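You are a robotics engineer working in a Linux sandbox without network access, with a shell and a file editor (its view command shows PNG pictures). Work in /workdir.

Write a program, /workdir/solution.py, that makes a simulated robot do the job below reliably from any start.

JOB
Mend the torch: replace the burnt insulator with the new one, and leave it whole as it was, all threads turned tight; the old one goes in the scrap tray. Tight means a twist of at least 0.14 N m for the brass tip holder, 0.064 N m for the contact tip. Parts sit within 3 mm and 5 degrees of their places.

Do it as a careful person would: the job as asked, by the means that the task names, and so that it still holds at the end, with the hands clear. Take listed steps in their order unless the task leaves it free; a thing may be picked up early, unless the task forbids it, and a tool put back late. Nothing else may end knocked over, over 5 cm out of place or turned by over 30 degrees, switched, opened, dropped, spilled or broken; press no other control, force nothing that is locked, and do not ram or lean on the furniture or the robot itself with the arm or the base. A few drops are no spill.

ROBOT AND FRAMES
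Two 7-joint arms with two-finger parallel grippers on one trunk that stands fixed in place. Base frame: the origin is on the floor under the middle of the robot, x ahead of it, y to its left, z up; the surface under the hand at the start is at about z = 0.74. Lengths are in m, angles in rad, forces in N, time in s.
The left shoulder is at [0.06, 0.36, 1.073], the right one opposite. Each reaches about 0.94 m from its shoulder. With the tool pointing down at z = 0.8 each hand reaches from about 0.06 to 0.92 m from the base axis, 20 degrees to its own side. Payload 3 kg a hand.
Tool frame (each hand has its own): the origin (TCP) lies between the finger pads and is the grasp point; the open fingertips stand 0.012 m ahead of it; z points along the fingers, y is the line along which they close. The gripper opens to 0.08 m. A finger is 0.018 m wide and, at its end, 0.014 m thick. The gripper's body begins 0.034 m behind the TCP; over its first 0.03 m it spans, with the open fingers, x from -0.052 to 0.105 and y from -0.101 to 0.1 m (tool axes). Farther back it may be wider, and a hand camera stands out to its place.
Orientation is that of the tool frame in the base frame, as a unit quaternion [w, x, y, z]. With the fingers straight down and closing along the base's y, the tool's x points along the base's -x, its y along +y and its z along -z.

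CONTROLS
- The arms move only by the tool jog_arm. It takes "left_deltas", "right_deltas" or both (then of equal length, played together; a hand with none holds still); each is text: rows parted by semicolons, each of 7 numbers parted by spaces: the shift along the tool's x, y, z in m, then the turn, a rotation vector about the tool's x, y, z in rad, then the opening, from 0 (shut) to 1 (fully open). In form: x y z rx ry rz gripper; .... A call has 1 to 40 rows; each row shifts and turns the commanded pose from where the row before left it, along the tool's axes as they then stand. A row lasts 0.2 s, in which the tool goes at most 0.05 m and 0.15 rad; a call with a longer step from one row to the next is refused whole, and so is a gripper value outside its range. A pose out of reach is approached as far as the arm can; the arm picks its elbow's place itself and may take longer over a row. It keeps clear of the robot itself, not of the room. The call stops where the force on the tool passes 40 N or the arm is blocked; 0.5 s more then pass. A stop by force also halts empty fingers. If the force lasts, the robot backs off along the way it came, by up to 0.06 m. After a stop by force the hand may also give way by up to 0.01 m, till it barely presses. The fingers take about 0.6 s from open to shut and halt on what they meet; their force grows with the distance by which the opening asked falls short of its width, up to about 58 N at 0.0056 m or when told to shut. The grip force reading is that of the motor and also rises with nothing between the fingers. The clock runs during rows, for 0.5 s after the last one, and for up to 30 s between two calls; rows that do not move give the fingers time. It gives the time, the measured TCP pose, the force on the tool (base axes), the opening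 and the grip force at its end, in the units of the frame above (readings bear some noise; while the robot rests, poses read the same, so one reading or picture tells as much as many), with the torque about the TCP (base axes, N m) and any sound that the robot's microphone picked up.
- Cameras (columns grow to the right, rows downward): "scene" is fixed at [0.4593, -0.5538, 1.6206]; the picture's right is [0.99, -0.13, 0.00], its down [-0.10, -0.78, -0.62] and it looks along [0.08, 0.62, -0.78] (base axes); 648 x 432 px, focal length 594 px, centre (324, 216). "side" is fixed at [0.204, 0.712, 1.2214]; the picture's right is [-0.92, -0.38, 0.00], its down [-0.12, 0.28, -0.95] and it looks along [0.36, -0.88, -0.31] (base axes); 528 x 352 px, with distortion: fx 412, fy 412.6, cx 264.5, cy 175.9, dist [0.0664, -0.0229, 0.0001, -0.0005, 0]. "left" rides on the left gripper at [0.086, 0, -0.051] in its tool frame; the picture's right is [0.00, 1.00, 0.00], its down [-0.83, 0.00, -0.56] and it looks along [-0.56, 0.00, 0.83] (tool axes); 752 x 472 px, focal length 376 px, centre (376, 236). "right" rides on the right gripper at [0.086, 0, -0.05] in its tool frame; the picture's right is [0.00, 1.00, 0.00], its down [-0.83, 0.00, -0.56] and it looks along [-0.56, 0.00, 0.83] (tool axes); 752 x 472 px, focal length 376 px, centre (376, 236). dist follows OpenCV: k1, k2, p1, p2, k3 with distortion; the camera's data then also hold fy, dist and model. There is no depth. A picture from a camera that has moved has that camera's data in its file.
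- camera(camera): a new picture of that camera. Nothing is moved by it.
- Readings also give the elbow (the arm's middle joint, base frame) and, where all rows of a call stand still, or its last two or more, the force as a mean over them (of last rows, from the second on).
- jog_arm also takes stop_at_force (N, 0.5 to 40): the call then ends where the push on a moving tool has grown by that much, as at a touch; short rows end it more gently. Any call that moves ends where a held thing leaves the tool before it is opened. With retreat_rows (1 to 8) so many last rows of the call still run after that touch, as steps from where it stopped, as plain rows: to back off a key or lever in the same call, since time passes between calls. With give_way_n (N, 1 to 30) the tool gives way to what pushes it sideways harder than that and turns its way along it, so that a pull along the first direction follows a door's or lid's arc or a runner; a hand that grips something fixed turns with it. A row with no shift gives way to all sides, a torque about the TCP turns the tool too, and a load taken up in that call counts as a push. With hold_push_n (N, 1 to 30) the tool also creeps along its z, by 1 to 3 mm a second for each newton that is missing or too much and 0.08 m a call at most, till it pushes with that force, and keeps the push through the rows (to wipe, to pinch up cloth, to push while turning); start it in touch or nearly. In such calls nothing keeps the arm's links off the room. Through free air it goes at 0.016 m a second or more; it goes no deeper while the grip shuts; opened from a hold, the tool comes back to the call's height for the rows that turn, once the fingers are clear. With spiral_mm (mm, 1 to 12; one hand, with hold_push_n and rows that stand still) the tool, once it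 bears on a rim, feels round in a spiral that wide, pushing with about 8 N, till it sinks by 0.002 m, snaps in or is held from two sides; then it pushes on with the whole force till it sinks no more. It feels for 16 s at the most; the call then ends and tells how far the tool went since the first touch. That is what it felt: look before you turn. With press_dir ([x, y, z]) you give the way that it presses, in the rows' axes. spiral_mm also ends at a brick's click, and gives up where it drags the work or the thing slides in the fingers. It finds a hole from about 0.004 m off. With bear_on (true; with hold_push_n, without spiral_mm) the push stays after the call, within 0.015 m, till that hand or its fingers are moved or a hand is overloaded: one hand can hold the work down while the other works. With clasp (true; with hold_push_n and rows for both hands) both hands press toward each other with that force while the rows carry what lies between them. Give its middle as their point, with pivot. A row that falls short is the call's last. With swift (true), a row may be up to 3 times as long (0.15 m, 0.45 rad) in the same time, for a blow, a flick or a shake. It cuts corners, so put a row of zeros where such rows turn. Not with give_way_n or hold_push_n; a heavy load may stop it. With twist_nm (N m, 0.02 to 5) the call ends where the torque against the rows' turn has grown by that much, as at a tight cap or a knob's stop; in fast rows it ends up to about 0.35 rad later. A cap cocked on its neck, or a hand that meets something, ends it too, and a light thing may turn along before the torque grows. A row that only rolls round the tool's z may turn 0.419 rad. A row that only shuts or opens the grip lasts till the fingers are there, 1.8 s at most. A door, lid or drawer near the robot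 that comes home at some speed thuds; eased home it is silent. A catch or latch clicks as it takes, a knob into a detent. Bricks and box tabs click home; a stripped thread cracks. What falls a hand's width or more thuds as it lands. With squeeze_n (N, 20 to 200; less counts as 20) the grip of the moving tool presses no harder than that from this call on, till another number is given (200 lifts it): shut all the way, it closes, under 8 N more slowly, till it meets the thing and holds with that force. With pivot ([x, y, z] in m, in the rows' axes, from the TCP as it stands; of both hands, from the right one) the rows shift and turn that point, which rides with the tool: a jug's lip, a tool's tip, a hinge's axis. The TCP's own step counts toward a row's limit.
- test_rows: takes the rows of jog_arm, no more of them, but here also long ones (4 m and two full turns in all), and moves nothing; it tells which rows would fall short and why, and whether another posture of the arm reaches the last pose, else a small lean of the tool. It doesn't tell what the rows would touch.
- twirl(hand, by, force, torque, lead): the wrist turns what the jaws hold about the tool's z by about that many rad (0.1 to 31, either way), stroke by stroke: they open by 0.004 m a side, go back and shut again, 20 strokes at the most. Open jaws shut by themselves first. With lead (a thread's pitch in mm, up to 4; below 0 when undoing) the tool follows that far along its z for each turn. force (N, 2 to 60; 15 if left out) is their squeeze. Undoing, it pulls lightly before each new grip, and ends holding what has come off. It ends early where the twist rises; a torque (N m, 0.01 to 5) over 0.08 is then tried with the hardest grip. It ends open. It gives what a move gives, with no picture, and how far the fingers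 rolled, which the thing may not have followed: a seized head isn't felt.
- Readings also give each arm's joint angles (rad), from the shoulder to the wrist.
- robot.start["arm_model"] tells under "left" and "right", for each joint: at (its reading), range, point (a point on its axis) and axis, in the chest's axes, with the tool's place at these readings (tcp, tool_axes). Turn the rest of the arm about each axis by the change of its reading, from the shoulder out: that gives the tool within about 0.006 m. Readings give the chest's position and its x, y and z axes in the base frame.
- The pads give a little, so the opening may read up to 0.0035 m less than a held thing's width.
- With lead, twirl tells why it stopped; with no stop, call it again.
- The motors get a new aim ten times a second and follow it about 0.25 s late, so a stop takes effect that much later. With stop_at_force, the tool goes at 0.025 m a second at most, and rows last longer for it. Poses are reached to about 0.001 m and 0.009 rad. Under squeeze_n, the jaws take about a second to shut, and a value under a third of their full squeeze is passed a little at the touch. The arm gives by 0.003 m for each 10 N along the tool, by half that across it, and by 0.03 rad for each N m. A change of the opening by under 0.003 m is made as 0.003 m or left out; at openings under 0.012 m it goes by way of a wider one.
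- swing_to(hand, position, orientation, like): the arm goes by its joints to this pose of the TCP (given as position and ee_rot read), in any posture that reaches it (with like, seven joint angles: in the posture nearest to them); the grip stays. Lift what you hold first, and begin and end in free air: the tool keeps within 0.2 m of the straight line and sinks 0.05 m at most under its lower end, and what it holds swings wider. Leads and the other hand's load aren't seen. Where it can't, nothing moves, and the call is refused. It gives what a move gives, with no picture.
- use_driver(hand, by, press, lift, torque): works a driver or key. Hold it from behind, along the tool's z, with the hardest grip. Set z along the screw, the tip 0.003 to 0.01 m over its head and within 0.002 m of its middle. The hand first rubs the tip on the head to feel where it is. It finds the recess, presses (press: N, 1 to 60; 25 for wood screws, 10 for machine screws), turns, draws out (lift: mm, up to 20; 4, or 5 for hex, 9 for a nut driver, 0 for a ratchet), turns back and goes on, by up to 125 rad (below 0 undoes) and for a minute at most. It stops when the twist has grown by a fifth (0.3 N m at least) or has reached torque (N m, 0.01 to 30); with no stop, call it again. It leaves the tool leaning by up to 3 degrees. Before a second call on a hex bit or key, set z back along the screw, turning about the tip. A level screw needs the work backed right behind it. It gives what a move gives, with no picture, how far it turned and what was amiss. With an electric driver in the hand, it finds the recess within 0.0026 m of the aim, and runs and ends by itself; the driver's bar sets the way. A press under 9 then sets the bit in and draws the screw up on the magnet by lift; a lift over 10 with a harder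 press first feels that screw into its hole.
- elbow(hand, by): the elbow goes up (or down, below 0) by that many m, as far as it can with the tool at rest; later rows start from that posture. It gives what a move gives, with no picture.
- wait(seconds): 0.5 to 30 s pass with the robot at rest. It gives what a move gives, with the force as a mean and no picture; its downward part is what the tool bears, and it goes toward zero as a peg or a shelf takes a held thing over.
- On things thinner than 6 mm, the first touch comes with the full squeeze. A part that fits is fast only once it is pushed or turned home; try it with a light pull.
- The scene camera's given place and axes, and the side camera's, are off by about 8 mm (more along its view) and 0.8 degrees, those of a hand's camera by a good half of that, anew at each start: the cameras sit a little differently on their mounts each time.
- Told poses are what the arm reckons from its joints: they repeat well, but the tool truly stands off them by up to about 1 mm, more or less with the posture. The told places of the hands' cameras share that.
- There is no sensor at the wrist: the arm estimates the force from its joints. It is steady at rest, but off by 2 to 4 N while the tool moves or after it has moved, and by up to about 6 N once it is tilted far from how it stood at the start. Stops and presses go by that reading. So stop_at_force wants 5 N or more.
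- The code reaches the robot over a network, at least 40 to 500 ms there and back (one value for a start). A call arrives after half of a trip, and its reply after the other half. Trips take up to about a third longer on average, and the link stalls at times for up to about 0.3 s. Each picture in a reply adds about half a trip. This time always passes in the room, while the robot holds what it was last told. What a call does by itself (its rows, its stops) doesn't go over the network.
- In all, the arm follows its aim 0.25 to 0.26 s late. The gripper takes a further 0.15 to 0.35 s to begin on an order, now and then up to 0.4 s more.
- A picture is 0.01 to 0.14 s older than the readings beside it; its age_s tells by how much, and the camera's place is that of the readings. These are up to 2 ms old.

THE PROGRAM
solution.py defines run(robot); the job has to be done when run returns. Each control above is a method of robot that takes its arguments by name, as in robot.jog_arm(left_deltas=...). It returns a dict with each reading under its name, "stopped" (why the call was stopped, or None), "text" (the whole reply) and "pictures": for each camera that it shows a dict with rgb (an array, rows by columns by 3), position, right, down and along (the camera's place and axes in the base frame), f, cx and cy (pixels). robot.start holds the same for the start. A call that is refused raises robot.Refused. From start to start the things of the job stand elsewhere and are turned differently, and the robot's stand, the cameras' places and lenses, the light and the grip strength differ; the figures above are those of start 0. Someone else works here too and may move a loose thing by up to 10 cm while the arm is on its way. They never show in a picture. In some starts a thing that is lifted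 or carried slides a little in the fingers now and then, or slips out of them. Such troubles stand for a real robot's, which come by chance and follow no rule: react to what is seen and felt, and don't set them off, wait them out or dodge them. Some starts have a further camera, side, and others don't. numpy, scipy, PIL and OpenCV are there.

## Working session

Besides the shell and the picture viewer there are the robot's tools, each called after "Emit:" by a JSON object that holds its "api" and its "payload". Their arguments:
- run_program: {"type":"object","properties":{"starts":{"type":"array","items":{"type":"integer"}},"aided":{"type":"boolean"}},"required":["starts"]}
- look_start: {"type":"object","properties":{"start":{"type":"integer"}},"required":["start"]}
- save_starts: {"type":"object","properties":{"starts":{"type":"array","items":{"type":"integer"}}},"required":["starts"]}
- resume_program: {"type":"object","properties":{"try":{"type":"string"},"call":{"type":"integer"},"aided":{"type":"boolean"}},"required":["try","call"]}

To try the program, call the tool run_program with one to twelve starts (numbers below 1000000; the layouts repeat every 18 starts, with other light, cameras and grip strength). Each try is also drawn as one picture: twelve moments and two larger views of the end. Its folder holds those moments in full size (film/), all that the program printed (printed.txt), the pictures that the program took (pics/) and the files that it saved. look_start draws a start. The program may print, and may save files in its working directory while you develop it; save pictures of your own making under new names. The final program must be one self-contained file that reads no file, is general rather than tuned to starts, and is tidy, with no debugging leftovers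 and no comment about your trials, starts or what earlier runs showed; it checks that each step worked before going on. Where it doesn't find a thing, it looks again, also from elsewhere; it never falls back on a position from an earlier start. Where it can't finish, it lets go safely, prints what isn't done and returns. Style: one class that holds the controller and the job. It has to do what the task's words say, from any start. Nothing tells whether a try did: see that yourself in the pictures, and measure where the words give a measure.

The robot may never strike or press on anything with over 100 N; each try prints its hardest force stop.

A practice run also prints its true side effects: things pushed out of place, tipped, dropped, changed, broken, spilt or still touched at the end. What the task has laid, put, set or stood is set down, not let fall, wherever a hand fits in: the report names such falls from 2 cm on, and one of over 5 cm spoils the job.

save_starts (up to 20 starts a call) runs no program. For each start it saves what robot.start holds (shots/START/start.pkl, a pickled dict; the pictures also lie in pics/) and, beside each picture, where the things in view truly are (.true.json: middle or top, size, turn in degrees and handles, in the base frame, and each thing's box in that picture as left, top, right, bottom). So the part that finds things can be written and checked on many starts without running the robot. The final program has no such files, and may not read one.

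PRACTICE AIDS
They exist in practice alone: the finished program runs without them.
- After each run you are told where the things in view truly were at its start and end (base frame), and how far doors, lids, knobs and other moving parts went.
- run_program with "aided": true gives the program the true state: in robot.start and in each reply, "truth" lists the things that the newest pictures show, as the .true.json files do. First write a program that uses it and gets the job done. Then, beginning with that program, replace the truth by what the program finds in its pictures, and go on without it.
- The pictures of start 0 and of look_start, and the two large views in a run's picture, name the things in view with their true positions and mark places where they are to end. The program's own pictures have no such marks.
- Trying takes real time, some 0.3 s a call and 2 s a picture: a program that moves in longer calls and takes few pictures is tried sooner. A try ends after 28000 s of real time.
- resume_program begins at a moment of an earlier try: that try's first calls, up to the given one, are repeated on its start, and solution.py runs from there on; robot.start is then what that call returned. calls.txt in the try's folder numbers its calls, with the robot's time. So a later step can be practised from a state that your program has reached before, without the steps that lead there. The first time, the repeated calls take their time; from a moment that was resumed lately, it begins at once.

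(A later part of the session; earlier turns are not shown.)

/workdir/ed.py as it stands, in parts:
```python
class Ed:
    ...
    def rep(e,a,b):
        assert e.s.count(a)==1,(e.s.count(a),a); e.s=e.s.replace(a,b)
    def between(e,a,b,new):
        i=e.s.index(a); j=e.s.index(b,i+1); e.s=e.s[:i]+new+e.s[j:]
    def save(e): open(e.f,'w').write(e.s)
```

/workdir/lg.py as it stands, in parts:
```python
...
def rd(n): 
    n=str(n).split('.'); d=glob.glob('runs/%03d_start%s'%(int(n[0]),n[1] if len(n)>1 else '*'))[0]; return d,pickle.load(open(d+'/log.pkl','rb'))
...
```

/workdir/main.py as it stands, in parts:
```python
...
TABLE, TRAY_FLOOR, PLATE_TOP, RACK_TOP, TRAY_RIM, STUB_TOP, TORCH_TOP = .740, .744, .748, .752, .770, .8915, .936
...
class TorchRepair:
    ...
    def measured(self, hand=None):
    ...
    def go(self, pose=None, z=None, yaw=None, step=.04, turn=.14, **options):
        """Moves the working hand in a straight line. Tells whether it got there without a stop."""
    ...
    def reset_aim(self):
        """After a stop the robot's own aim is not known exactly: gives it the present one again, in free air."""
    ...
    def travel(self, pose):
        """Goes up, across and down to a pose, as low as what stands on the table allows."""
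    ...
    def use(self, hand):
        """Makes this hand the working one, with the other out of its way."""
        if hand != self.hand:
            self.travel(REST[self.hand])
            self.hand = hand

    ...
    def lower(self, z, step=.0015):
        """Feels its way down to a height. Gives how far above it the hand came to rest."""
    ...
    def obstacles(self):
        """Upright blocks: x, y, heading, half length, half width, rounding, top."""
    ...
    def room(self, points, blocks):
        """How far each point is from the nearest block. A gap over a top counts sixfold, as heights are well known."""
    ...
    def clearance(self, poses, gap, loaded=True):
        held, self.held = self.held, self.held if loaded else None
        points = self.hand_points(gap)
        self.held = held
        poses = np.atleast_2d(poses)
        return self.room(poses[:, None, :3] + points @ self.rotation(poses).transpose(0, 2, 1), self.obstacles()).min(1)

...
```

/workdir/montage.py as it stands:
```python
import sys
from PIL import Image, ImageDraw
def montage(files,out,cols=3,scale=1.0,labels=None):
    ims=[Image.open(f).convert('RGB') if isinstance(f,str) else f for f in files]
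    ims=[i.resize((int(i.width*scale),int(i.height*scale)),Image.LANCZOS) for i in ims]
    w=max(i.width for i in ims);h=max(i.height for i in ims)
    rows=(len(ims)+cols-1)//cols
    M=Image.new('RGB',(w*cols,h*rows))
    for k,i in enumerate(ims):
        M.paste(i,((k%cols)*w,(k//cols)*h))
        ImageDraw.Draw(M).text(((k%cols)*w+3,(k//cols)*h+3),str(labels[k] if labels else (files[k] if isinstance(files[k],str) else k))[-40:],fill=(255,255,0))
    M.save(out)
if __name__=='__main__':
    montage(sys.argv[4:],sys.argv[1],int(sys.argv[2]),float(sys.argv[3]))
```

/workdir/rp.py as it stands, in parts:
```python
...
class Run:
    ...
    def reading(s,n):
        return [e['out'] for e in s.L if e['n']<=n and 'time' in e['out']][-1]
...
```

```bash
cd /workdir && sed -n 680,1000p main.py; cat dev.py; cat lg.py; cat rp.py; cat ed.py
```

```text
    def work_with(self, hand):
        if hand == "left":
            self.calibrate_left()
        self.use(hand)

    def plan_grasp(self, part, place):
        """The hand, pose and width with which to take a loose part; `plain` if it can go to the torch from there."""
        options = []
        tilt = np.arccos(place.axis[2].clip(-1, 1))
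        across = np.arctan2(place.axis[1], place.axis[0])
        yaws = np.arange(-4.2, 4.3, .1) if tilt < .1 else across + np.pi * np.arange(-2, 3)
        grips = [(part.grip, part.width, 0)] + [(.027, .0208, .004)] * (part.rims == INSULATOR_RIMS)
        for height, width, extra in grips:
            centre = place.foot + (height - .009) * place.axis
            for yaw in yaws:
                for lean in np.arange(-.75, .76, .15).round(2):
                    lowest = .012 * np.cos(lean) + .009 * abs(np.sin(lean))
                    z = centre[2] + lowest - .003
                    cost = extra + .005 * abs(lean) + .002 * (lean != 0)
                    options.append((*centre[:2], z, yaw, lean, width, cost))
        options = np.array(options)
        plans = []
        for hand in ("right", "left"):
            for width in np.unique(options[:, 5]):
                some = options[options[:, 5] == width]
                for spare in (.012, .007):
                    best, clearance = self.choose(hand, some[:, :5], width + spare, some[:, 6], .007)
                    merit = min(clearance, .007) - some[best, 6] - .003 * (hand == "left") - .001 * (spare < .01)
                    if clearance > .001:
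                        plain = hand == "right" and tilt < .1 and some[best, 6] == 0
                        plans.append(SimpleNamespace(hand=hand, pose=some[best, :5], width=width, gap=width + spare,
                                                     plain=plain, merit=merit, clearance=clearance))
        if not plans:
            raise RuntimeError(f"the {part.name} lies where neither hand can take it")
        return max(plans, key=lambda plan: plan.merit)

    def free_spot(self):
        """A place on the bare table, near the torch, with room round it for either hand."""
        grid = np.mgrid[.42:.7:.01, -.2:.2:.01].reshape(2, -1).T
        poses = np.column_stack([grid, np.tile([TABLE + .015, 0, 0], (len(grid), 1))])
        within = self.reachable("left", poses) & self.reachable("right", poses)
        room = self.room(np.insert(grid, 2, TABLE + .002, axis=1), self.obstacles() + [(0, 0, 0, 0, 0, 0, 2)])
        room = self.room(np.insert(grid, 2, TABLE + .1, axis=1), [(*block[:6], 2) for block in self.obstacles()])
        merit = np.minimum(room, .09) - .1 * np.linalg.norm(grid - self.torch[:2], axis=1) - ~within
        return np.array([*grid[np.argmax(merit)], TABLE])

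    def pick_up(self, part):
        """Takes a loose part so that it can go on the torch, by way of a free spot where it lies awkwardly."""
        for _ in range(6):
            place = self.locate(part)
            plan = self.plan_grasp(part, place)
            print("PLAN", plan)
            self.places[part] = place
            self.work_with(plan.hand)
            self.set_gap(plan.gap)
            seen = self.spot(self.look(plan.pose + [0, 0, .07, 0, 0]), part, place.foot)
            del self.places[part]
            if seen is None:
                continue
            if not self.take(part, plan.pose, place, plan.width):
                continue
            self.go(z=plan.pose[2] + .03, step=.01)
            if plan.plain:
                return
            self.set_down(self.free_spot())
        raise RuntimeError(f"the {part.name} could not be picked up")

    # ------------------------------------------------------------------ taking and putting

    def take(self, part, pose, place, width=None):
        """From right above, goes down to a part and grips it. Tells whether it is in the fingers."""
        width = width or part.width
        if self.lower(pose[2], step=.005) > .003:
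            self.go(z=pose[2] + .06, step=.01)
            return False
        before = self.measured()
        self.shut()
        if not self.grips(width):
            self.set_gap(width + .012)
            self.go(z=pose[2] + .06, step=.01)
            return False
        axes = self.rotation(pose)
        self.held = SimpleNamespace(part=part, width=width, foot=(place.foot - before[:3]) @ axes * [1, 0, 1],
                                    axis=place.axis @ axes)
        return True

    def poses_over(self, foot, yaws):
        """The poses, one for each yaw, at which the held part stands upright with its foot at a place."""
        lean = np.arctan2(self.held.axis[0], -self.held.axis[2])
        poses = np.array([(0, 0, 0, yaw, lean) for yaw in yaws])
        poses[:, :3] = foot - self.rotation(poses) @ self.held.foot
        return poses

    def let_go(self, spare=.009):
        self.set_gap(self.held.width + spare)
        self.held = None

    def set_down(self, foot, guide=0.):
        """Stands the held part at a place, over a peg of this height if there is one."""
        part = self.held.part
        poses = self.poses_over(foot, np.arange(-4.2, 4.3, .1))
        best, clearance = self.choose(self.hand, poses, self.held.width + .012, enough=.012)
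        if clearance <= .001:
            raise RuntimeError(f"there is no room to set the {part.name} down")
        pose = poses[best]
        self.travel(pose + [0, 0, guide + .008, 0, 0])
        self.look()
        short = self.lower(pose[2] + .0005)
        if self.reading["stopped"]:
            self.go(z=self.measured()[2] + .0005)
        print("SET", part.name, short, self.measured() - pose, clearance)
        stands = self.measured()[:3] + self.rotation(pose) @ self.held.foot
        self.let_go()
        self.go(z=pose[2] + part.rims[-1][0] - part.grip + .022, step=.008)
        self.places[part] = SimpleNamespace(foot=np.r_[stands[:2], foot[2]], axis=np.array([0, 0, 1.]), pose=pose)

    def work_yaw(self):
        return self.bearing("right", self.axis) + 1.1

    def on_torch(self, height):
        return SimpleNamespace(foot=np.r_[self.axis, height], axis=np.array([0, 0, 1.]))

    def take_off(self, part):
        """Takes the topmost part off the torch."""
        pose = np.array([*self.axis, part.home + part.grip, self.work_yaw(), 0])
        self.use("right")
        self.travel([*pose[:2], TORCH_TOP + .03, *pose[3:]])
        self.set_gap(part.width + .012)
        self.go(z=max(part.home + part.rims[-1][0], STUB_TOP) + .016)
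        if part is HOLDER:
            self.unscrew(pose)
        elif not self.take(part, pose, self.on_torch(part.home)):
            raise RuntimeError(f"the {part.name} could not be gripped on the torch")
        clear = self.top_under(part) - part.home + pose[2]
        self.go(z=min(clear, pose[2] + .026), step=.003)
        self.go(z=clear + .012, step=.008)
        self.look()
        if not self.grips(part.width):
            raise RuntimeError(f"the {part.name} did not come off")

    @staticmethod
    def top_under(part):
        """The top of what a part goes over on the torch."""
        return TORCH_TOP if part is NOZZLE else STUB_TOP

    def stroke(self, start, end, z, squeeze):
        """One turn of the wrist on the tip holder: back with open fingers, grip, and round from yaw to yaw."""
        self.set_gap(HOLDER.width + .009)
        self.go(yaw=start, turn=.4)
        self.shut(squeeze)
        if not self.grips(HOLDER.width):
            raise RuntimeError("the tip holder is not between the fingers")
        self.go(z=z, yaw=end, turn=.4)

    def is_fast(self):
        """Tries what the fingers grip with a light pull, and tells whether it stayed."""
        z = self.aim[self.hand][2]
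        before, push = self.measured()[2], self.push()
        self.go(z=z + .004, step=.002)
        rise, pull = self.measured()[2] - before, push - self.push()
        print("PULL", rise, pull)
        self.go(z=z, step=.002)
        return rise < .002

    def unscrew(self, pose):
        low, high = self.bearing("right", self.axis) + YAW_RANGE["right"]
        if self.lower(pose[2], step=.005) > .003:
            raise RuntimeError("the fingers could not get down to the tip holder")
        for count in range(1, 10):
            rise = min(THREAD_LENGTH, count * PITCH * (high - low) / (2 * np.pi))
            self.stroke(low, high, pose[2] + rise, FULL_SQUEEZE)
            if rise == THREAD_LENGTH and not self.is_fast():
                self.held = SimpleNamespace(part=HOLDER, width=HOLDER.width, axis=np.array([0, 0, -1.]),
                                            foot=np.array([0, 0, HOLDER.grip]))
                return
        raise RuntimeError("the tip holder does not come loose")

    def screw_on(self):
        """Runs the tip holder, which the hand has set on its thread, down to its seat."""
        low, high = self.bearing("right", self.axis) + YAW_RANGE["right"]
        home = HOLDER.home + HOLDER.grip
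        lead = PITCH * (high - low) / (2 * np.pi)
        self.go(z=home + THREAD_LENGTH - lead - .0007, yaw=low, turn=.3)
        self.held = None
        for count in range(2, 6):
            self.stroke(high, low, home + max(0, THREAD_LENGTH - count * lead - .0007), LIGHT_SQUEEZE)
        self.shut()
        if not self.is_fast():
            raise RuntimeError("the tip holder's thread did not take")

    def tighten(self, name, z, width, twist=None):
        """Proves the twist, if one is given; then turns on till the pads slip, so that nothing backs off."""
        yaw = self.work_yaw()
        self.set_gap(.028)
        self.go([*self.axis, z, yaw, 0], step=.01)
        if twist:
            for _ in range(3):
                self.reading = self.robot.twirl(hand="right", by=1.5, force=58, torque=twist, lead=PITCH * 1000)
                print("TWIRL", name, self.reading["text"][-90:].replace("\n", " "))
                self.aim["right"], self.aim_is_exact["right"] = self.measured(), False
                self.gap["right"] = .0
                self.set_gap(.028)
                self.go(z=TORCH_TOP + .02, step=.01)
                self.aim["right"][:2] = self.axis
                self.aim["right"][4] = 0
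                proved = "rose" in str(self.reading["stopped"])
                self.reset_aim()
                self.go([*self.axis, z, yaw, 0], step=.01)
                break
        self.shut()
        if not self.grips(width):
            raise RuntimeError(f"the {name} is not between the fingers")
        self.go(yaw=yaw - 1.2, turn=.08)
        print("TIGHT", name, self.reading["right_moment"], self.reading["right_grip_force"])
        self.set_gap(.028)

    def put_on(self):
        """Sets the held part in its place on the torch."""
        part = self.held.part
        yaw = self.bearing("right", self.axis) + YAW_RANGE["right"][1] if part is HOLDER else self.work_yaw()
        pose = self.poses_over(np.r_[self.axis, part.home], [yaw])[0]
        self.travel([*pose[:2], pose[2] + TORCH_TOP + .015 - part.home, *pose[3:]])
        self.go(z=pose[2] + self.top_under(part) + .005 - part.home, step=.01)
        self.look()
        if part is HOLDER:
            short = self.lower(pose[2] + THREAD_LENGTH - .0007)
            print("ON", part.name, short, self.measured() - pose)
            self.screw_on()
            self.tighten("tip holder", HOLDER.home + HOLDER.grip, HOLDER.width, HOLDER_TWIST)
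            self.tighten("contact tip", TIP_GRIP, TIP_WIDTH, TIP_TWIST)
            self.tighten("tip holder", HOLDER.home + HOLDER.grip, HOLDER.width)
        else:
            short = self.lower(pose[2])
            print("ON", part.name, short, self.measured() - pose, self.reading["right_wrist_force"])
            if part is NOZZLE:
                self.go(z=pose[2] - .005, step=.001)
                print("SNAP", self.measured() - pose, self.reading["right_wrist_force"])
                self.go(z=pose[2], step=.002)
            self.let_go()
        self.go(z=self.top_under(NOZZLE if part in (NOZZLE, HOLDER) else part) + .02, step=.01)

    def fetch(self, part):
        """Takes a part from the rack."""
        place = self.places[part]
        self.travel(place.pose + [0, 0, part.rims[-1][0] - part.grip + .022, 0, 0])
        self.set_gap(part.width + .012)
        del self.places[part]
        if not self.take(part, place.pose, place):
            raise RuntimeError(f"the {part.name} was not on its peg")
        self.go(z=place.pose[2] + .02, step=.004)
        self.look()

    def scrap(self):
        """Stands the held part in the tray."""
        for view in self.overviews():
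            if self.note_scenery(view):
                break
        else:
            raise RuntimeError("the scrap tray was not found")
        poses = []
        for ahead in (-.02, 0, .02):
            for lean in (0, -.15, .15, -.3, .3, -.45, .45):
                for yaw in np.arange(-4.2, 4.3, .2):
                    pose = np.array([0, 0, 0, yaw, lean])
                    rims = self.rim_points(BURNT, self.held.foot, self.held.axis, 8) @ self.rotation(pose).T
                    pose[:3] = np.r_[self.point_on(self.tray, ahead) - rims.mean(0)[:2], TRAY_FLOOR - rims[:, 2].min()]
                    poses.append([*pose, .01 * abs(lean) + .05 * abs(ahead)])
        poses = np.array(poses)
        best, clearance = self.choose("right", poses[:, :5], BURNT.width + .007, poses[:, 5], .006)
        if clearance <= .001:
            raise RuntimeError("the tray is out of reach")
        pose = poses[best, :5]
        self.look(pose + [0, 0, .07, 0, 0])
        self.go(z=pose[2] + .01, step=.01)
        print("SCRAP", self.lower(pose[2]), pose, clearance)
        self.let_go(.007)
        self.go(z=pose[2] + .05, step=.01)

    # ------------------------------------------------------------------ the job

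    def run(self):
        self.survey()
        for part in (NOZZLE, HOLDER, DIFFUSER, RING):
            self.take_off(part)
            self.set_down(np.r_[self.point_on(self.rack, part.peg), RACK_TOP], PEG_HEIGHT)
        self.take_off(BURNT)
        self.scrap()
        self.pick_up(NEW)
        self.look()
        self.put_on()
        for part in (RING, DIFFUSER, HOLDER, NOZZLE):
            self.fetch(part)
            self.put_on()
        self.look((*self.axis, .99, self.work_yaw(), 0))
        self.travel(REST["right"])


def run(robot):
    TorchRepair(robot).run()


# ---- practice only: logs every call with the truth beside it
import pickle as _pickle, time as _time, traceback as _tb
np.set_printoptions(suppress=True, precision=4, linewidth=200)
class _Spy:
    def __init__(s, robot):
        s.r = robot; s.start = robot.start; s.Refused = robot.Refused; s.log = []; s.job = None; s.t = 0
    def __getattr__(s, name):
        def call(**k):
            out = getattr(s.r, name)(**k)
            s.t = out.get('time', s.t)
            held = s.job.held if s.job else None
            s.log.append(dict(n=len(s.log) + 1, call=name, args=k, where=[f.name for f in _tb.extract_stack()[:-1]][-6:],
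                              out={a: b for a, b in out.items() if a != 'pictures'},
                              held=held and (held.part.name, held.foot.copy(), held.axis.copy())))
            heard = [l for l in out['text'].split('\n') if l.startswith('heard')]
            if heard or out.get('stopped'): print('  [%d t=%.0f]' % (len(s.log), s.t), s.log[-1]['where'][-4:-1], heard, (out.get('stopped') or '')[:90], flush=True)
            return out
        return call
def run(robot):
    spy = _Spy(robot); job = spy.job = TorchRepair(spy)
    try: job.run()
    except Exception: print(_tb.format_exc())
    finally:
        print('calls', len(spy.log), 'time', spy.t, 'cpu', _time.process_time(), 'axis', getattr(job, 'axis', None), 'torch', job.torch, 'rack', job.rack, 'mount', job.mount)
        _pickle.dump(spy.log, open('log.pkl', 'wb'))
import pickle,sys,glob,numpy as np
from scipy.spatial.transform import Rotation as Rot
np.set_printoptions(suppress=True,precision=1,linewidth=220)
N={'gas nozzle':('gas nozzle',.0345),'tip holder':('brass tip holder',.0125),'diffuser':('diffuser',.009),'nozzle ring':('steel nozzle ring',.0055),'burnt insulator':('burnt insulator',.01),'new insulator':('new insulator',.01)}
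def rd(n): 
    n=str(n).split('.'); d=glob.glob('runs/%03d_start%s'%(int(n[0]),n[1] if len(n)>1 else '*'))[0]; return d,pickle.load(open(d+'/log.pkl','rb'))
if __name__=='__main__':
  d,L=rd(sys.argv[1]); a,b=(int(sys.argv[2]),int(sys.argv[3])) if len(sys.argv)>2 else (0,9999)
  watch=sys.argv[4:] 
  for e in L:
    if not a<=e['n']<=b: continue
    o=e['out']; s='%d %s %s'%(e['n'],e['call'][:4],'/'.join(w for w in e['where'][:-1] if w not in('run','jog','<module>')))[:48]
    s=s.ljust(48)
    h='left' if 'left_deltas' in e['args'] or e['args'].get('hand')=='left' else 'right'
    if h+'_position' in o:
        p=np.array(o[h+'_position']);R=Rot.from_quat(np.roll(o[h+'_ee_rot'],-1)).as_matrix()
        s+=' t%.0f %s p%s y%.2f F%s g%.1f/%.0f'%(o['time'],h[0],p*1000,np.arctan2(-R[0,1],R[1,1]),np.array(o[h+'_wrist_force']),o[h+'_finger_gap']*1000,o[h+'_grip_force'])
    for t in o.get('truth',[]):
        if 'centre' in t and ((e['held'] and N[e['held'][0]][0] in t['name']) or any(w in t['name'] for w in watch)):
            s+=' |%s %s y%d t%s'%(t['name'][:5],(np.array(t['centre'])*1000).astype(int),t['yaw'],t.get('tilt'))
            if e['held'] and N[e['held'][0]][0] in t['name'] and h+'_position' in o: s+=' d%s'%(((np.array(t['centre'])-p)@R-e['held'][1]-N[e['held'][0]][1]*e['held'][2])*1000)
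    print(s,'STOP' if o.get('stopped') else '',*[l for l in o['text'].split('\n') if l.startswith('heard')])
"""offline access to a logged run"""
import pickle,json,glob,numpy as np,cv2,importlib
from types import SimpleNamespace
from PIL import Image
import main,lg
from off import load
from montage import montage
np.set_printoptions(suppress=True,precision=4,linewidth=200)
class Run:
    def __init__(s,n):
        s.dir,s.L=lg.rd(n); s.start=int(s.dir.split('start')[1])
        s.files=sorted([f for f in glob.glob(s.dir+'/pics/*.png') if '/000_' not in f],key=lambda f:int(f.split('/')[-1].split('_')[0]))
        txt=open(s.dir+'/printed.txt').read(); import re
        last=txt[txt.rindex('calls '):]
        num=lambda key:np.array([float(x) for x in re.search(key+r"[^\[]*\[([^\]]*)\]",last).group(1).replace(',',' ').split()])
        j=s.job=main.TorchRepair(SimpleNamespace(start=s.reading(1)))
        j.axis,j.torch,j.rack=num('axis'),num('torch'),num('rack'); j.mount={'left':num("'left'"),'right':num("'right'")}
    def reading(s,n):
        return [e['out'] for e in s.L if e['n']<=n and 'time' in e['out']][-1]
    def pics(s,where=''):
        return [e['n'] for e in s.L if e['call']=='camera' and where in '/'.join(e['where'])]
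    def view(s,n):
        e=s.L[n-1]; h=e['args']['camera']; j=s.job; j.reading=s.reading(n); j.hand=h
        j.held=None
        if e['held']:
            part=[p for p in vars(main).values() if isinstance(p,main.Part) and p.name==e['held'][0]][0]
            j.held=SimpleNamespace(part=part,width=part.width,foot=e['held'][1],axis=e['held'][2])
        v=j.view(load(s.files[s.pics().index(n)]),h); v.truth={t['name']:t for t in e['out'].get('truth',[])}; v.n=n
        return v
    def overlay(s,v,P,half=90,S=4,mask=None,dots=None):
        im=cv2.resize(v.rgb.astype(np.uint8),None,fx=S,fy=S,interpolation=cv2.INTER_CUBIC)
        uv=(s.job.project(v,P)+.5)*S-.5
        for u in uv: cv2.circle(im,tuple(int(x) for x in u.round()),1,(255,0,255),-1)
        if dots is not None:
            for u in (dots+.5)*S-.5: cv2.circle(im,tuple(int(x) for x in u.round()),1,(0,255,255),-1)
        c=((uv.max(0)+uv.min(0))/2).astype(int); h=half*S
        return Image.fromarray(im).crop((c[0]-h,c[1]-h,c[0]+h,c[1]+h))
class Ed:
    def __init__(e,f='main.py'): e.f=f; e.s=open(f).read()
    def rep(e,a,b):
        assert e.s.count(a)==1,(e.s.count(a),a); e.s=e.s.replace(a,b)
    def between(e,a,b,new):
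        i=e.s.index(a); j=e.s.index(b,i+1); e.s=e.s[:i]+new+e.s[j:]
    def save(e): open(e.f,'w').write(e.s)
```

```bash
cd /workdir && ls runs | tail; cat runs/016_start4/printed.txt | tail -30; python3 lg.py 16.4 150 160; python3 - <<'E'
import lg
d,L=lg.rd('16.4')
for e in L[-4:]:
    print(e['n'],e['call'],e['where'],str(e['args'])[:1500]); print(e['out']['text'][:1500])
E
```

```text
010_start0
011_start0
012_start0
013_start0
014_start0
015_start0
016_start1
016_start10
016_start3
016_start4
ROUGH [ 0.0025 -0.0014  0.0049  0.0045 -0.0074 -0.0042  0.5904 -0.4193  1.572   0.59   -0.1995  0.59   -0.1995 -0.0175]
FINE [ 0.002  -0.0014  0.0048  0.0043 -0.0054 -0.0028  0.5904 -0.4193  1.5716  0.5904 -0.1997  0.5909 -0.1992 -0.0016] [546. 420. 111.]
  [30 t=51] ['run', 'take_off', 'go'] ['heard: pop'] 
SET gas nozzle 0.0014000000000000679 [ 0.0005 -0.0004  0.0019  0.0011  0.0019] 0.21177784981718964
PULL 0.0043999999999999595 0.6000000000000001
SET tip holder 0.0018000000000001348 [-0.0001  0.0001  0.0023  0.0056  0.0018] 0.04074198316456479
SET diffuser 0.0023000000000000798 [-0.0001 -0.0001  0.0028 -0.0005  0.0013] 0.02883828494433546
SET nozzle ring 0.0029000000000000137 [-0.0001 -0.      0.0034  0.0033 -0.0018] 0.02400000000000002
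SCRAP 0.0022999999999999687 [0.524  0.0846 0.7615 2.6    0.    ] 0.019201414015805305
Traceback (most recent call last):
  File "solution.py", line 1001, in run
    try: job.run()
         ~~~~~~~^^
  File "solution.py", line 967, in run
    self.pick_up(NEW)
    ~~~~~~~~~~~~^^^^^
  File "solution.py", line 729, in pick_up
    place = self.locate(part)
  File "solution.py", line 668, in locate
    sightings = [self.spot(self.look(pose), part, seen.middle) for pose in poses]
                           ~~~~~~~~~^^^^^^
  File "solution.py", line 306, in look
    self.travel(pose)
    ~~~~~~~~~~~^^^^^^
  File "solution.py", line 155, in travel
    raise RuntimeError(f"the {self.hand} hand did not get to {pose[:3].round(3)}")
RuntimeError: the right hand did not get to [ 0.721 -0.167  0.82 ]

calls 157 time 247.5 cpu 8.865589309 axis [ 0.5904 -0.1997] torch [ 0.5909 -0.1992 -0.0016] rack [ 0.5904 -0.4193  1.5716] mount {'left': array([0., 0., 0., 0., 0., 0.]), 'right': array([ 0.002 , -0.0014,  0.0048,  0.0043, -0.0054, -0.0028])}
150 jog_ scrap/let_go/set_gap                    t230 r p[522.6  84.3 763.8] y2.61 F[0.  1.  1.9] g33.5/0 |burnt [522  85 754] y-21 t0 d[-0.6 -0.3  2.3] 
151 jog_ scrap/go                                t232 r p[522.1  84.1 813.9] y2.61 F[ 0.1  1.3 -0.8] g33.5/0 
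152 jog_ locate/overviews/look/travel/go         t235 r p[ 522.7   83.9 1202.8] y2.61 F[-0.8  1.3 -1.4] g33.5/0 
153 jog_ locate/overviews/look/travel/go         t240 r p[ 419.1   -0.9 1202. ] y-0.00 F[2.  1.8 0.7] g33.5/0 
154 came pick_up/locate/overviews                
155 jog_ pick_up/locate/set_gap                  t242 r p[ 419.1   -1.  1202.2] y0.00 F[1.8 2.  1. ] g80.0/0 
156 jog_ pick_up/locate/look/travel/go           t244 r p[ 682.5 -144.9 1201.7] y0.27 F[ 0.2 -0.7 -0.2] g80.0/0 
157 jog_ pick_up/locate/look/travel/go           t248 r p[ 695.5 -141.5  822.3] y0.27 F[-0.9 -0.9  0.4] g80.0/0 
154 camera ['run', 'run', 'pick_up', 'locate', 'overviews', 'look'] {'camera': 'right'}
taken
155 jog_arm ['run', 'run', 'pick_up', 'locate', 'set_gap', 'jog'] {'right_deltas': '0.0000000 0.0000000 0.0000000 0.0000000 0.0000000 0.0000000 1.0000000'}
time: 241.6
left_position: [0.4198, 0.4, 1.1499]
left_ee_rot: [0.0, -0.001, 1.0, 0.0]
left_wrist_force: [-0.4, -0.8, -1.1]
left_mean force: [-0.38, -0.82, -1.04]
left_moment: [-0.03, -0.01, -0.11]
left_finger_gap: 0.08
left_grip_force: 0.0
left_joint angles: [0.155, -0.642, -0.215, 2.459, -0.133, 1.316, 0.016]
left_elbow: [-0.061, 0.3968, 1.3739]
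right_position: [0.4191, -0.001, 1.2022]
right_ee_rot: [-0.002, -0.002, 1.0, 0.001]
right_wrist_force: [1.8, 2.0, 1.0]
right_mean force: [1.79, 1.97, 0.97]
right_moment: [-0.39, 0.14, -0.02]
right_finger_gap: 0.08
right_grip_force: 0.1
right_joint angles: [-0.553, -0.473, 1.098, 1.906, 0.422, 1.477, 0.447]
right_elbow: [0.005, -0.2401, 1.3712]
right joints allow a turn about the tool's z of: [2.094, -4.363]
chest position: [0.0001, -0.0, 1.0731]
chest axes: [[1.0, 0.0, 0.0], [0.0, 1.0, 0.0], [0.0, 0.0, 1.0]]
156 jog_arm ['pick_up', 'locate', 'look', 'travel', 'go', 'jog'] {'right_deltas': '-0.0334611 -0.0185373 0.0000000 0.0005556 0.0333302 -0.0333302 1.0000000;-0.0328064 -0.0196422 -0.0010940 0.0016660 0.0333302 -0.0332932 1.0000000;-0.0320804 -0.0207252 -0.0021419 0.0027747 0.0333302 -0.0332192 1.0000000;-0.0312862 -0.0217853 -0.0031391 0.0038803 0.0333302 -0.0331083 1.0000000;-0.0304273 -0.0228211 -0.0040812 0.0049815 0.0333302 -0.0329606 1.0000000;-0.0295075 -0.0238315 -0.0049640 0.0060772 0.0333302 -0.0327762 1.0000000;-0.0285310 -0.0248155 -0.0057835 0.0071662 0.0333302 -0.0325555 1.0000000;-0.0275020 -0.0257719 -0.0065362 0.0082472 0.0333302 -0.0322986 1.0000000;-0.0264252 -0.0266997 -0.0072187 0.0093190 0.0333302 -0.0320058 1.0000000'}
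time: 244.5
left_position: [0.4197, 0.4001, 1.15]
left_ee_rot: [0.0, -0.001, 1.0, 0.0]
left_wrist_force: [-1.2, -1.1, -0.6]
left_moment: [0.1, -0.03, -0.06]
left_finger_gap: 0.08
left_grip_force: 0.0
left_joint angles: [0.154, -0.642, -0.215, 2.459, -0.133, 1.316, 0.016]
left_elbow: [-0.061, 0.3968, 1.3739]
right_position: [0.6825, -0.1449, 1.2017]
right_ee_rot: [-0.129, -0.132, 0.983, -0.018]
right_wrist_force: [0.2, -0.7, -0.2]
right_moment: [-0.01, 0.0, -0.07]
right_finger_gap: 0.08
right_grip_force: 0.1
right_joint angles: [0.103, 0.895, 0.86, 0.433, -0.63, 2.189, 0.208]
right_elbow: [0.3318, -0.269, 1.2279]
right hand out of reach, approached as far as the arm can: row 8 (row 8: the arm is stretched; short by 0.005 m and 0.0 rad)
right joints allow a turn about the tool's z of: [1.92, -3.84]
chest position: [0.0001, -0.0, 1.0731]
chest axes: [[1.0, 0.0001, 0.0], [-0.0001, 1.0, 0.0], [0.0, 0.0, 1.0]]
157 jog_arm ['pick_up', 'locate', 'look', 'travel', 'go', 'jog'] {'right_deltas': '-0.0112408 0.0000000 0.0363385 0.0000000 0.0000000 0.0000000 1.0000000;-0.0112408 0.0000000 0.0363385 0.0000000 0.0000000 0.0000000 1.0000000;-0.0112408 0.0000000 0.0363385 0.0000000 0.0000000 0.0000000 1.0000000;-0.0112408 0.0000000 0.0363385 0.0000000 0.0000000 0.0000000 1.0000000;-0.0112408 0.0000000 0.0363385 0.0000000 0.0000000 0.0000000 1.0000000;-0.0112408 0.0000000 0.0363385 0.0000000 0.0000000 0.0000000 1.0000000;-0.0112408 0.0000000 0.0363385 0.0000000 0.0000000 0.0000000 1.0000000;-0.0112408 0.0000000 0.0363385 0.0000000 0.0000000 0.0000000 1.0000000;-0.0112408 0.0000000 0.0363385 0.0000000 0.0000000 0.0000000 1.0000000;-0.0112408 0.0000000 0.0363385 0.0000000 0.0000000 0.0000000 1.0000000'}
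time: 247.5
left_position: [0.4195, 0.4001, 1.1501]
left_ee_rot: [0.0, -0.001, 1.0, 0.0]
left_wrist_force: [-0.9, -2.0, -1.3]
left_moment: [0.17, -0.13, -0.16]
left_finger_gap: 0.08
left_grip_force: 0.2
left_joint angles: [0.154, -0.642, -0.215, 2.459, -0.133, 1.316, 0.016]
left_elbow: [-0.061, 0.3968, 1.3739]
right_position: [0.6955, -0.1415, 0.8223]
right_ee_rot: [-0.129, -0.132, 0.983, -0.018]
right_wrist_force: [-0.9, -0.9, 0.4]
right_moment: [-0.06, -0.17, -0.13]
right_finger_gap: 0.08
right_grip_force: 0.0
right_joint angles: [-0.223, 1.033, 0.782, 1.379, -0.661, 1.288, 0.391]
right_elbow: [0.3671, -0.37, 1.1849]
right joints allow a turn about the tool's z of: [1.92, -4.189]
chest position: [-0.0001, -0.0, 1.0731]
chest axes: [[1.0, 0.0001, 0.0002], [-0.0001, 1.0, 0.0], [-0.0002, 0.0, 1.0]]
```

```bash
cd /workdir && cat runs/016_start10/printed.txt | tail -60; cat runs/015_start0/printed.txt
```

```text
ROUGH [ 0.0024 -0.0011  0.0159  0.0016  0.0016  0.0073  0.6384 -0.3714  1.5688  0.6395 -0.1515  0.6395 -0.1515 -0.0349]
FINE [ 0.0033 -0.0001  0.0158  0.0049 -0.001   0.0065  0.6384 -0.3714  1.5684  0.6394 -0.1512  0.6395 -0.1514 -0.0053] [550. 379. 104.]
  [30 t=50] ['run', 'take_off', 'go'] ['heard: pop'] 
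SET gas nozzle 0.0019000000000000128 [0.0007 0.0001 0.0024 0.003  0.    ] 0.1514954230946908
PULL 0.0040999999999999925 -0.8
  [70 t=117] ['set_down', 'travel', 'go'] ['heard: thud'] stopped in row 2 (right hand): the held thing left the tool; the commanded pose is now the
SET tip holder 0.000500000000000056 [-0.0001 -0.0004  0.001   0.0011  0.0008] 0.04056231956259779
SET diffuser 0.0014000000000000679 [-0.0001 -0.      0.0019  0.0023 -0.0028] 0.029389259667729112
SET nozzle ring 0.0020000000000000018 [ 0.     -0.0006  0.0025  0.0067  0.    ] 0.018000000000000016
SCRAP 0.0020999999999999908 [0.5525 0.0431 0.7607 2.6    0.    ] 0.019799999999999818
Traceback (most recent call last):
  File "solution.py", line 1001, in run
    try: job.run()
         ~~~~~~~^^
  File "solution.py", line 967, in run
    self.pick_up(NEW)
    ~~~~~~~~~~~~^^^^^
  File "solution.py", line 729, in pick_up
    place = self.locate(part)
  File "solution.py", line 668, in locate
    sightings = [self.spot(self.look(pose), part, seen.middle) for pose in poses]
                           ~~~~~~~~~^^^^^^
  File "solution.py", line 306, in look
    self.travel(pose)
    ~~~~~~~~~~~^^^^^^
  File "solution.py", line 155, in travel
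    raise RuntimeError(f"the {self.hand} hand did not get to {pose[:3].round(3)}")
RuntimeError: the right hand did not get to [ 0.755 -0.096  0.824]

calls 150 time 237.4 cpu 9.326581087 axis [ 0.6394 -0.1512] torch [ 0.6395 -0.1514 -0.0053] rack [ 0.6384 -0.3714  1.5684] mount {'left': array([0., 0., 0., 0., 0., 0.]), 'right': array([ 0.0033, -0.0001,  0.0158,  0.0049, -0.001 ,  0.0065])}
ROUGH [-0.0006  0.0023 -0.0017  0.003  -0.0013 -0.0027  0.5893 -0.32    1.572   0.5895 -0.1     0.5895 -0.1    -0.0349]
FINE [-0.0004  0.0027 -0.0021  0.0036 -0.0018 -0.0024  0.5892 -0.3201  1.5716  0.5893 -0.1     0.5895 -0.1    -0.0019] [556. 437. 108.]
  [30 t=47] ['run', 'take_off', 'go'] ['heard: pop'] 
SET gas nozzle 0.0004999999999999449 [0.0001 0.0003 0.0005 0.003  0.    ] 0.2238
PULL 0.0034000000000000696 0.5
  [71 t=120] ['set_down', 'lower', 'go'] [] stopped in row 11 (right hand): the force on the tool changed by as much as was asked; the
  [72 t=121] ['set_down', 'lower', 'go'] [] stopped in row 2 (right hand): the force on the tool changed by as much as was asked; the 
  [73 t=123] ['set_down', 'lower', 'go'] [] stopped in row 2 (right hand): the force on the tool changed by as much as was asked; the 
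  [74 t=124] ['set_down', 'lower', 'go'] [] stopped in row 2 (right hand): the force on the tool changed by as much as was asked; the 
SET tip holder 0.0020000000000000018 [ 0.0004 -0.0002  0.002   0.0056  0.0018] 0.04058603548557624
SET diffuser 0.000500000000000056 [ 0.0002  0.0001  0.0005 -0.0018  0.0022] 0.025799999999999823
  [109 t=172] ['set_down', 'lower', 'go'] [] stopped in row 11 (right hand): the force on the tool changed by as much as was asked; the
SET nozzle ring 0.0025999999999999357 [ 0.0006 -0.0002  0.0026  0.0028 -0.0007] 0.01200000000000001
SCRAP 0.0 [0.4666 0.0501 0.7588 1.6    0.    ] 0.016800000000000148
LOCATED new insulator [ 0.5699 -0.0016  0.74  ] [0. 0. 1.] 0.0007963584266351463
PLAN namespace(hand='right', pose=array([ 0.5699, -0.0016,  0.766 ,  1.3   ,  0.    ]), width=np.float64(0.02), gap=np.float64(0.032), plain=np.False_, merit=np.float64(0.003), clearance=np.float64(0.007116938762990838))
SET new insulator 0.00019999999999997797 [ 0.0001 -0.0005  0.0002 -0.0028 -0.0014] 0.04006217628173049
LOCATED new insulator [ 0.4732 -0.104   0.74  ] [0. 0. 1.] 0.0010167746295706437
LOCATED new insulator [ 0.4726 -0.1025  0.74  ] [0. 0. 1.] 0.0008432531253864639
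PLAN namespace(hand='right', pose=array([ 0.4726, -0.1025,  0.755 ,  1.    ,  0.    ]), width=np.float64(0.027), gap=np.float64(0.039), plain=np.True_, merit=np.float64(0.007), clearance=np.float64(0.018000000000000016))
ON new insulator -0.00029999999999996696 [ 0.0002  0.0002 -0.0003  0.0001  0.    ] [0.4, 0.6, 3.4]
  [206 t=346] ['put_on', 'lower', 'go'] [] stopped in row 27 (right hand): the force on the tool changed by as much as was asked; the
ON nozzle ring -9.999999999998899e-05 [-0.0001 -0.0003 -0.0001  0.0001 -0.0014] [0.6, 0.3, 1.4]
ON diffuser -0.0004999999999999449 [ 0.0002 -0.0001 -0.0005  0.0001 -0.0043] [-0.5, 1.0, 0.9]
  [239 t=397] ['put_on', 'lower', 'go'] [] stopped in row 7 (right hand): the force on the tool changed by as much as was asked; the 
ON tip holder 0.000500000000000056 [ 0.0005  0.0004  0.0043 -0.0037 -0.0012]
PULL 0.0 9.7
  [266 t=464] ['run', 'run', 'put_on'] [] the twist at the wrist rose to the torque asked for
TWIRL tip holder 1.324]
chest position: [0.0, -0.0, 1.0726]
chest axes: [[1.0, 0.0, 0.0], [0.0, 1.0, 0.0], [0.0, 0.0, 1.0]]
fingers rolled: 0.035
strokes: 2
stopped: the twist at the wrist rose to the torque asked for
TIGHT tip holder [0.0, -0.16, 0.23] 
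chest position: [0.0, -0.0, 1.0726]
chest axes: [[1.0, 0.0, 0.0], [0.0, 1.0, 0.0], [0.0, 0.0, 1.0]]
  [275 t=490] ['run', 'run', 'put_on'] [] the twist at the wrist rose to the torque asked for
TWIRL contact tip .3339]
chest position: [0.0, -0.0, 1.0726]
chest axes: [[1.0, 0.0, 0.0], [0.0, 1.0, 0.0], [0.0, 0.0, 1.0]]
fingers rolled: 0.035
strokes: 2
stopped: the twist at the wrist rose to the torque asked for
TIGHT contact tip [0.26, -0.02, -0.02] 
chest position: [0.0, -0.0, 1.0726]
chest axes: [[1.0, 0.0, 0.0], [0.0, 1.0, 0.0], [0.0, 0.0, 1.0]]
TIGHT tip holder [0.02, -0.08, 0.13] 
chest position: [0.0, -0.0, 1.0726]
chest axes: [[1.0, 0.0, 0.0], [0.0, 1.0, 0.0], [0.0, 0.0, 1.0]]
  [302 t=540] ['put_on', 'lower', 'go'] [] stopped in row 6 (right hand): the force on the tool changed by as much as was asked; the 
  [303 t=541] ['put_on', 'lower', 'go'] [] stopped in row 4 (right hand): the force on the tool changed by as much as was asked; the 
  [304 t=542] ['put_on', 'lower', 'go'] [] stopped in row 4 (right hand): the force on the tool changed by as much as was asked; the 
  [305 t=544] ['put_on', 'lower', 'go'] [] stopped in row 4 (right hand): the force on the tool changed by as much as was asked; the 
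ON gas nozzle 0.008499999999999952 [ 0.0003 -0.0002  0.0085  0.0029 -0.0029] [-0.4, 0.2, 2.5]
  [306 t=547] ['run', 'put_on', 'go'] ['heard: snap'] 
SNAP [ 0.0009 -0.0003 -0.0002  0.0029 -0.0014] [-0.5, -0.5, 12.1] , 0.0002], [0.0, 1.0, 0.0], [-0.0002, 0.0, 1.0]]
heard: snap
calls 315 time 558.4 cpu 26.063552268 axis [ 0.5893 -0.1   ] torch [ 0.5895 -0.1    -0.0019] rack [ 0.5892 -0.3201  1.5716] mount {'left': array([0., 0., 0., 0., 0., 0.]), 'right': array([-0.0004,  0.0027, -0.0021,  0.0036, -0.0018, -0.0024])}
```

```bash
cd /workdir && ls runs/016_start10 && cat mk.sh && python3 - <<'E'
from ed import Ed
e=Ed()
e.between('''    def travel(self, pose):''','''    def use(self, hand):''','''    def travel(self, pose):
        """Goes to a pose, rising on the way as far as what stands on the table makes it."""
        pose = np.array(pose, float)
        start = self.aim[self.hand]
        path = np.linspace(start, pose, 30)
        for height in np.arange(min(start[2], pose[2]), 1.3, .015):
            path[:, 2] = height - .015
            if self.clearance(path, self.gap[self.hand]).min() > .012:
                break
        if height > start[2] + .001:
            self.go(z=height)
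        self.reset_aim()
        for z in sorted({max(height, pose[2]), pose[2]}, reverse=True):
            if not self.go(pose, z=z):
                raise RuntimeError(f"the {self.hand} hand met something on its way")
            if np.linalg.norm(self.measured()[:3] - self.aim[self.hand][:3]) > .003:
                self.aim_is_exact[self.hand] = False
        self.reset_aim()

''')
e.between('''    def lower(self, z, step=.0015):''','''    # ------------------------------------------------------------------ what stands''','''    def lower(self, z, step=.0015):
        """Feels its way down to a height. Gives how far above it the hand came to rest."""
        for _ in range(8):
            before = self.measured()[2]
            free = self.go(z=z, step=step, stop_at_force=6)
            now = self.aim[self.hand][2] = self.measured()[2]
            self.aim_is_exact[self.hand] = False
            if now - z < .0008 or (not free and before - now < .0007):
                break
        return now - z

''')
e.rep('''        self.reading = self.robot.jog_arm(**{self.hand + "_deltas": text}, **options)
''','''        self.reading = self.robot.jog_arm(**{self.hand + "_deltas": text}, **options)
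        if self.held and self.gap[self.hand] == 0 and self.reading[self.hand + "_finger_gap"] < .004:
            raise RuntimeError(f"the {self.held.part.name} was lost")
''')
e.rep('''        room = self.room(np.insert(grid, 2, TABLE + .002, axis=1), self.obstacles() + [(0, 0, 0, 0, 0, 0, 2)])
''','')
e.save()
E
cat main.py dev.py > solution.py; python3 lg.py 16.10 62 74 holder; python3 - <<'E'
import lg
d,L=lg.rd('16.10')
print(L[69]['out']['text']); print(L[69]['args'])
E
```

```text
calls.txt
film
film.png
log.pkl
pics
printed.txt
solution.py
#!/bin/bash
cat lib.py $1 > solution.py
62 jog_ take_off/unscrew/stroke/go               t107 r p[ 639.6 -150.7  907.2] y-1.41 F[-1.1  1.4  0.2] g27.5/0 
63 jog_ take_off/unscrew/stroke/shut             t108 r p[ 639.6 -150.9  907.2] y-1.41 F[-1.1 -0.2  1.3] g17.6/45 
64 jog_ take_off/unscrew/stroke/go               t111 r p[ 639.3 -151.   907.8] y-2.63 F[ 0.1 -1.1  0. ] g17.6/45 
65 jog_ take_off/unscrew/is_fast/go              t112 r p[ 639.3 -150.7  911.9] y-2.64 F[ 0.5 -2.5  0.8] g17.6/45 
66 jog_ take_off/unscrew/is_fast/go              t114 r p[ 639.  -150.8  907.9] y-2.64 F[ 0.6 -0.4  1.6] g17.6/45 
67 jog_ take_off/go                              t115 r p[ 639.8 -151.3  911.5] y-2.64 F[-0.2 -0.4  0.1] g17.6/45 
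68 jog_ take_off/go                              t116 r p[ 639.  -151.4  923.9] y-2.64 F[-2.2  0.5 -0.3] g17.6/45 
69 came _run_code/take_off                       |brass [ 640 -150  916] y-12 t0 
70 jog_ set_down/travel/go                       t117 r p[ 639.4 -150.9  984.5] y-2.64 F[-1.7  0.6  1.8] g0.0/35 |brass [577 -95 749] y47 t94 d[-27.5 -79.1 228.5] STOP heard: thud
71 swin set_down/travel                          t118 r p[ 639.2 -150.9  983.2] y-2.64 F[-1.8  0.   2.6] g0.0/35 |brass [ 563 -111  749] y-49 t94 d[-46.9 -71.7 227.3] 
72 jog_ set_down/travel/go                       t123 r p[ 638.6 -371.4  983.2] y0.79 F[0.3 1.8 3. ] g0.0/34 |brass [ 563 -111  749] y-49 t94 d[-131.7  235.8  228.4] 
73 jog_ set_down/travel/go                       t125 r p[ 638.4 -370.7  786.7] y0.80 F[ 0.4 -1.4  1.7] g0.0/34 |brass [ 563 -111  749] y-49 t94 d[-134.4  234.7   30.8] 
74 came _run_code/set_down                       
time: 117.3
left_position: [0.4199, 0.3995, 1.1499]
left_ee_rot: [0.0, 0.0, 1.0, 0.0]
left_wrist_force: [-1.3, 0.4, -1.0]
left_moment: [-0.14, -0.16, 0.17]
left_finger_gap: 0.08
left_grip_force: 0.0
left_joint angles: [0.14, -0.641, -0.202, 2.459, -0.124, 1.316, 0.009]
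left_elbow: [-0.0599, 0.3939, 1.3751]
right_position: [0.6394, -0.1509, 0.9845]
right_ee_rot: [0.0, 0.968, 0.25, 0.0]
right_wrist_force: [-1.7, 0.6, 1.8]
right_moment: [-0.07, 0.05, 0.06]
right_finger_gap: 0.0
right_grip_force: 34.8
right_joint angles: [-0.466, 0.442, 0.897, 1.899, -0.41, 0.997, -3.033]
right_elbow: [0.2509, -0.3839, 1.337]
right joints allow a turn about the tool's z of: [5.411, -0.873]
chest position: [-0.0, 0.0001, 1.073]
chest axes: [[1.0, 0.0, 0.0], [0.0, 1.0, -0.0001], [0.0, 0.0001, 1.0]]
heard: thud
stopped in row 2 (right hand): the held thing left the tool; the commanded pose is now the measured one
{'right_deltas': '-0.0000000 0.0000000 -0.0300000 0.0000000 0.0000000 0.0000000 0.0000000;-0.0000000 0.0000000 -0.0300000 0.0000000 0.0000000 0.0000000 0.0000000'}
```

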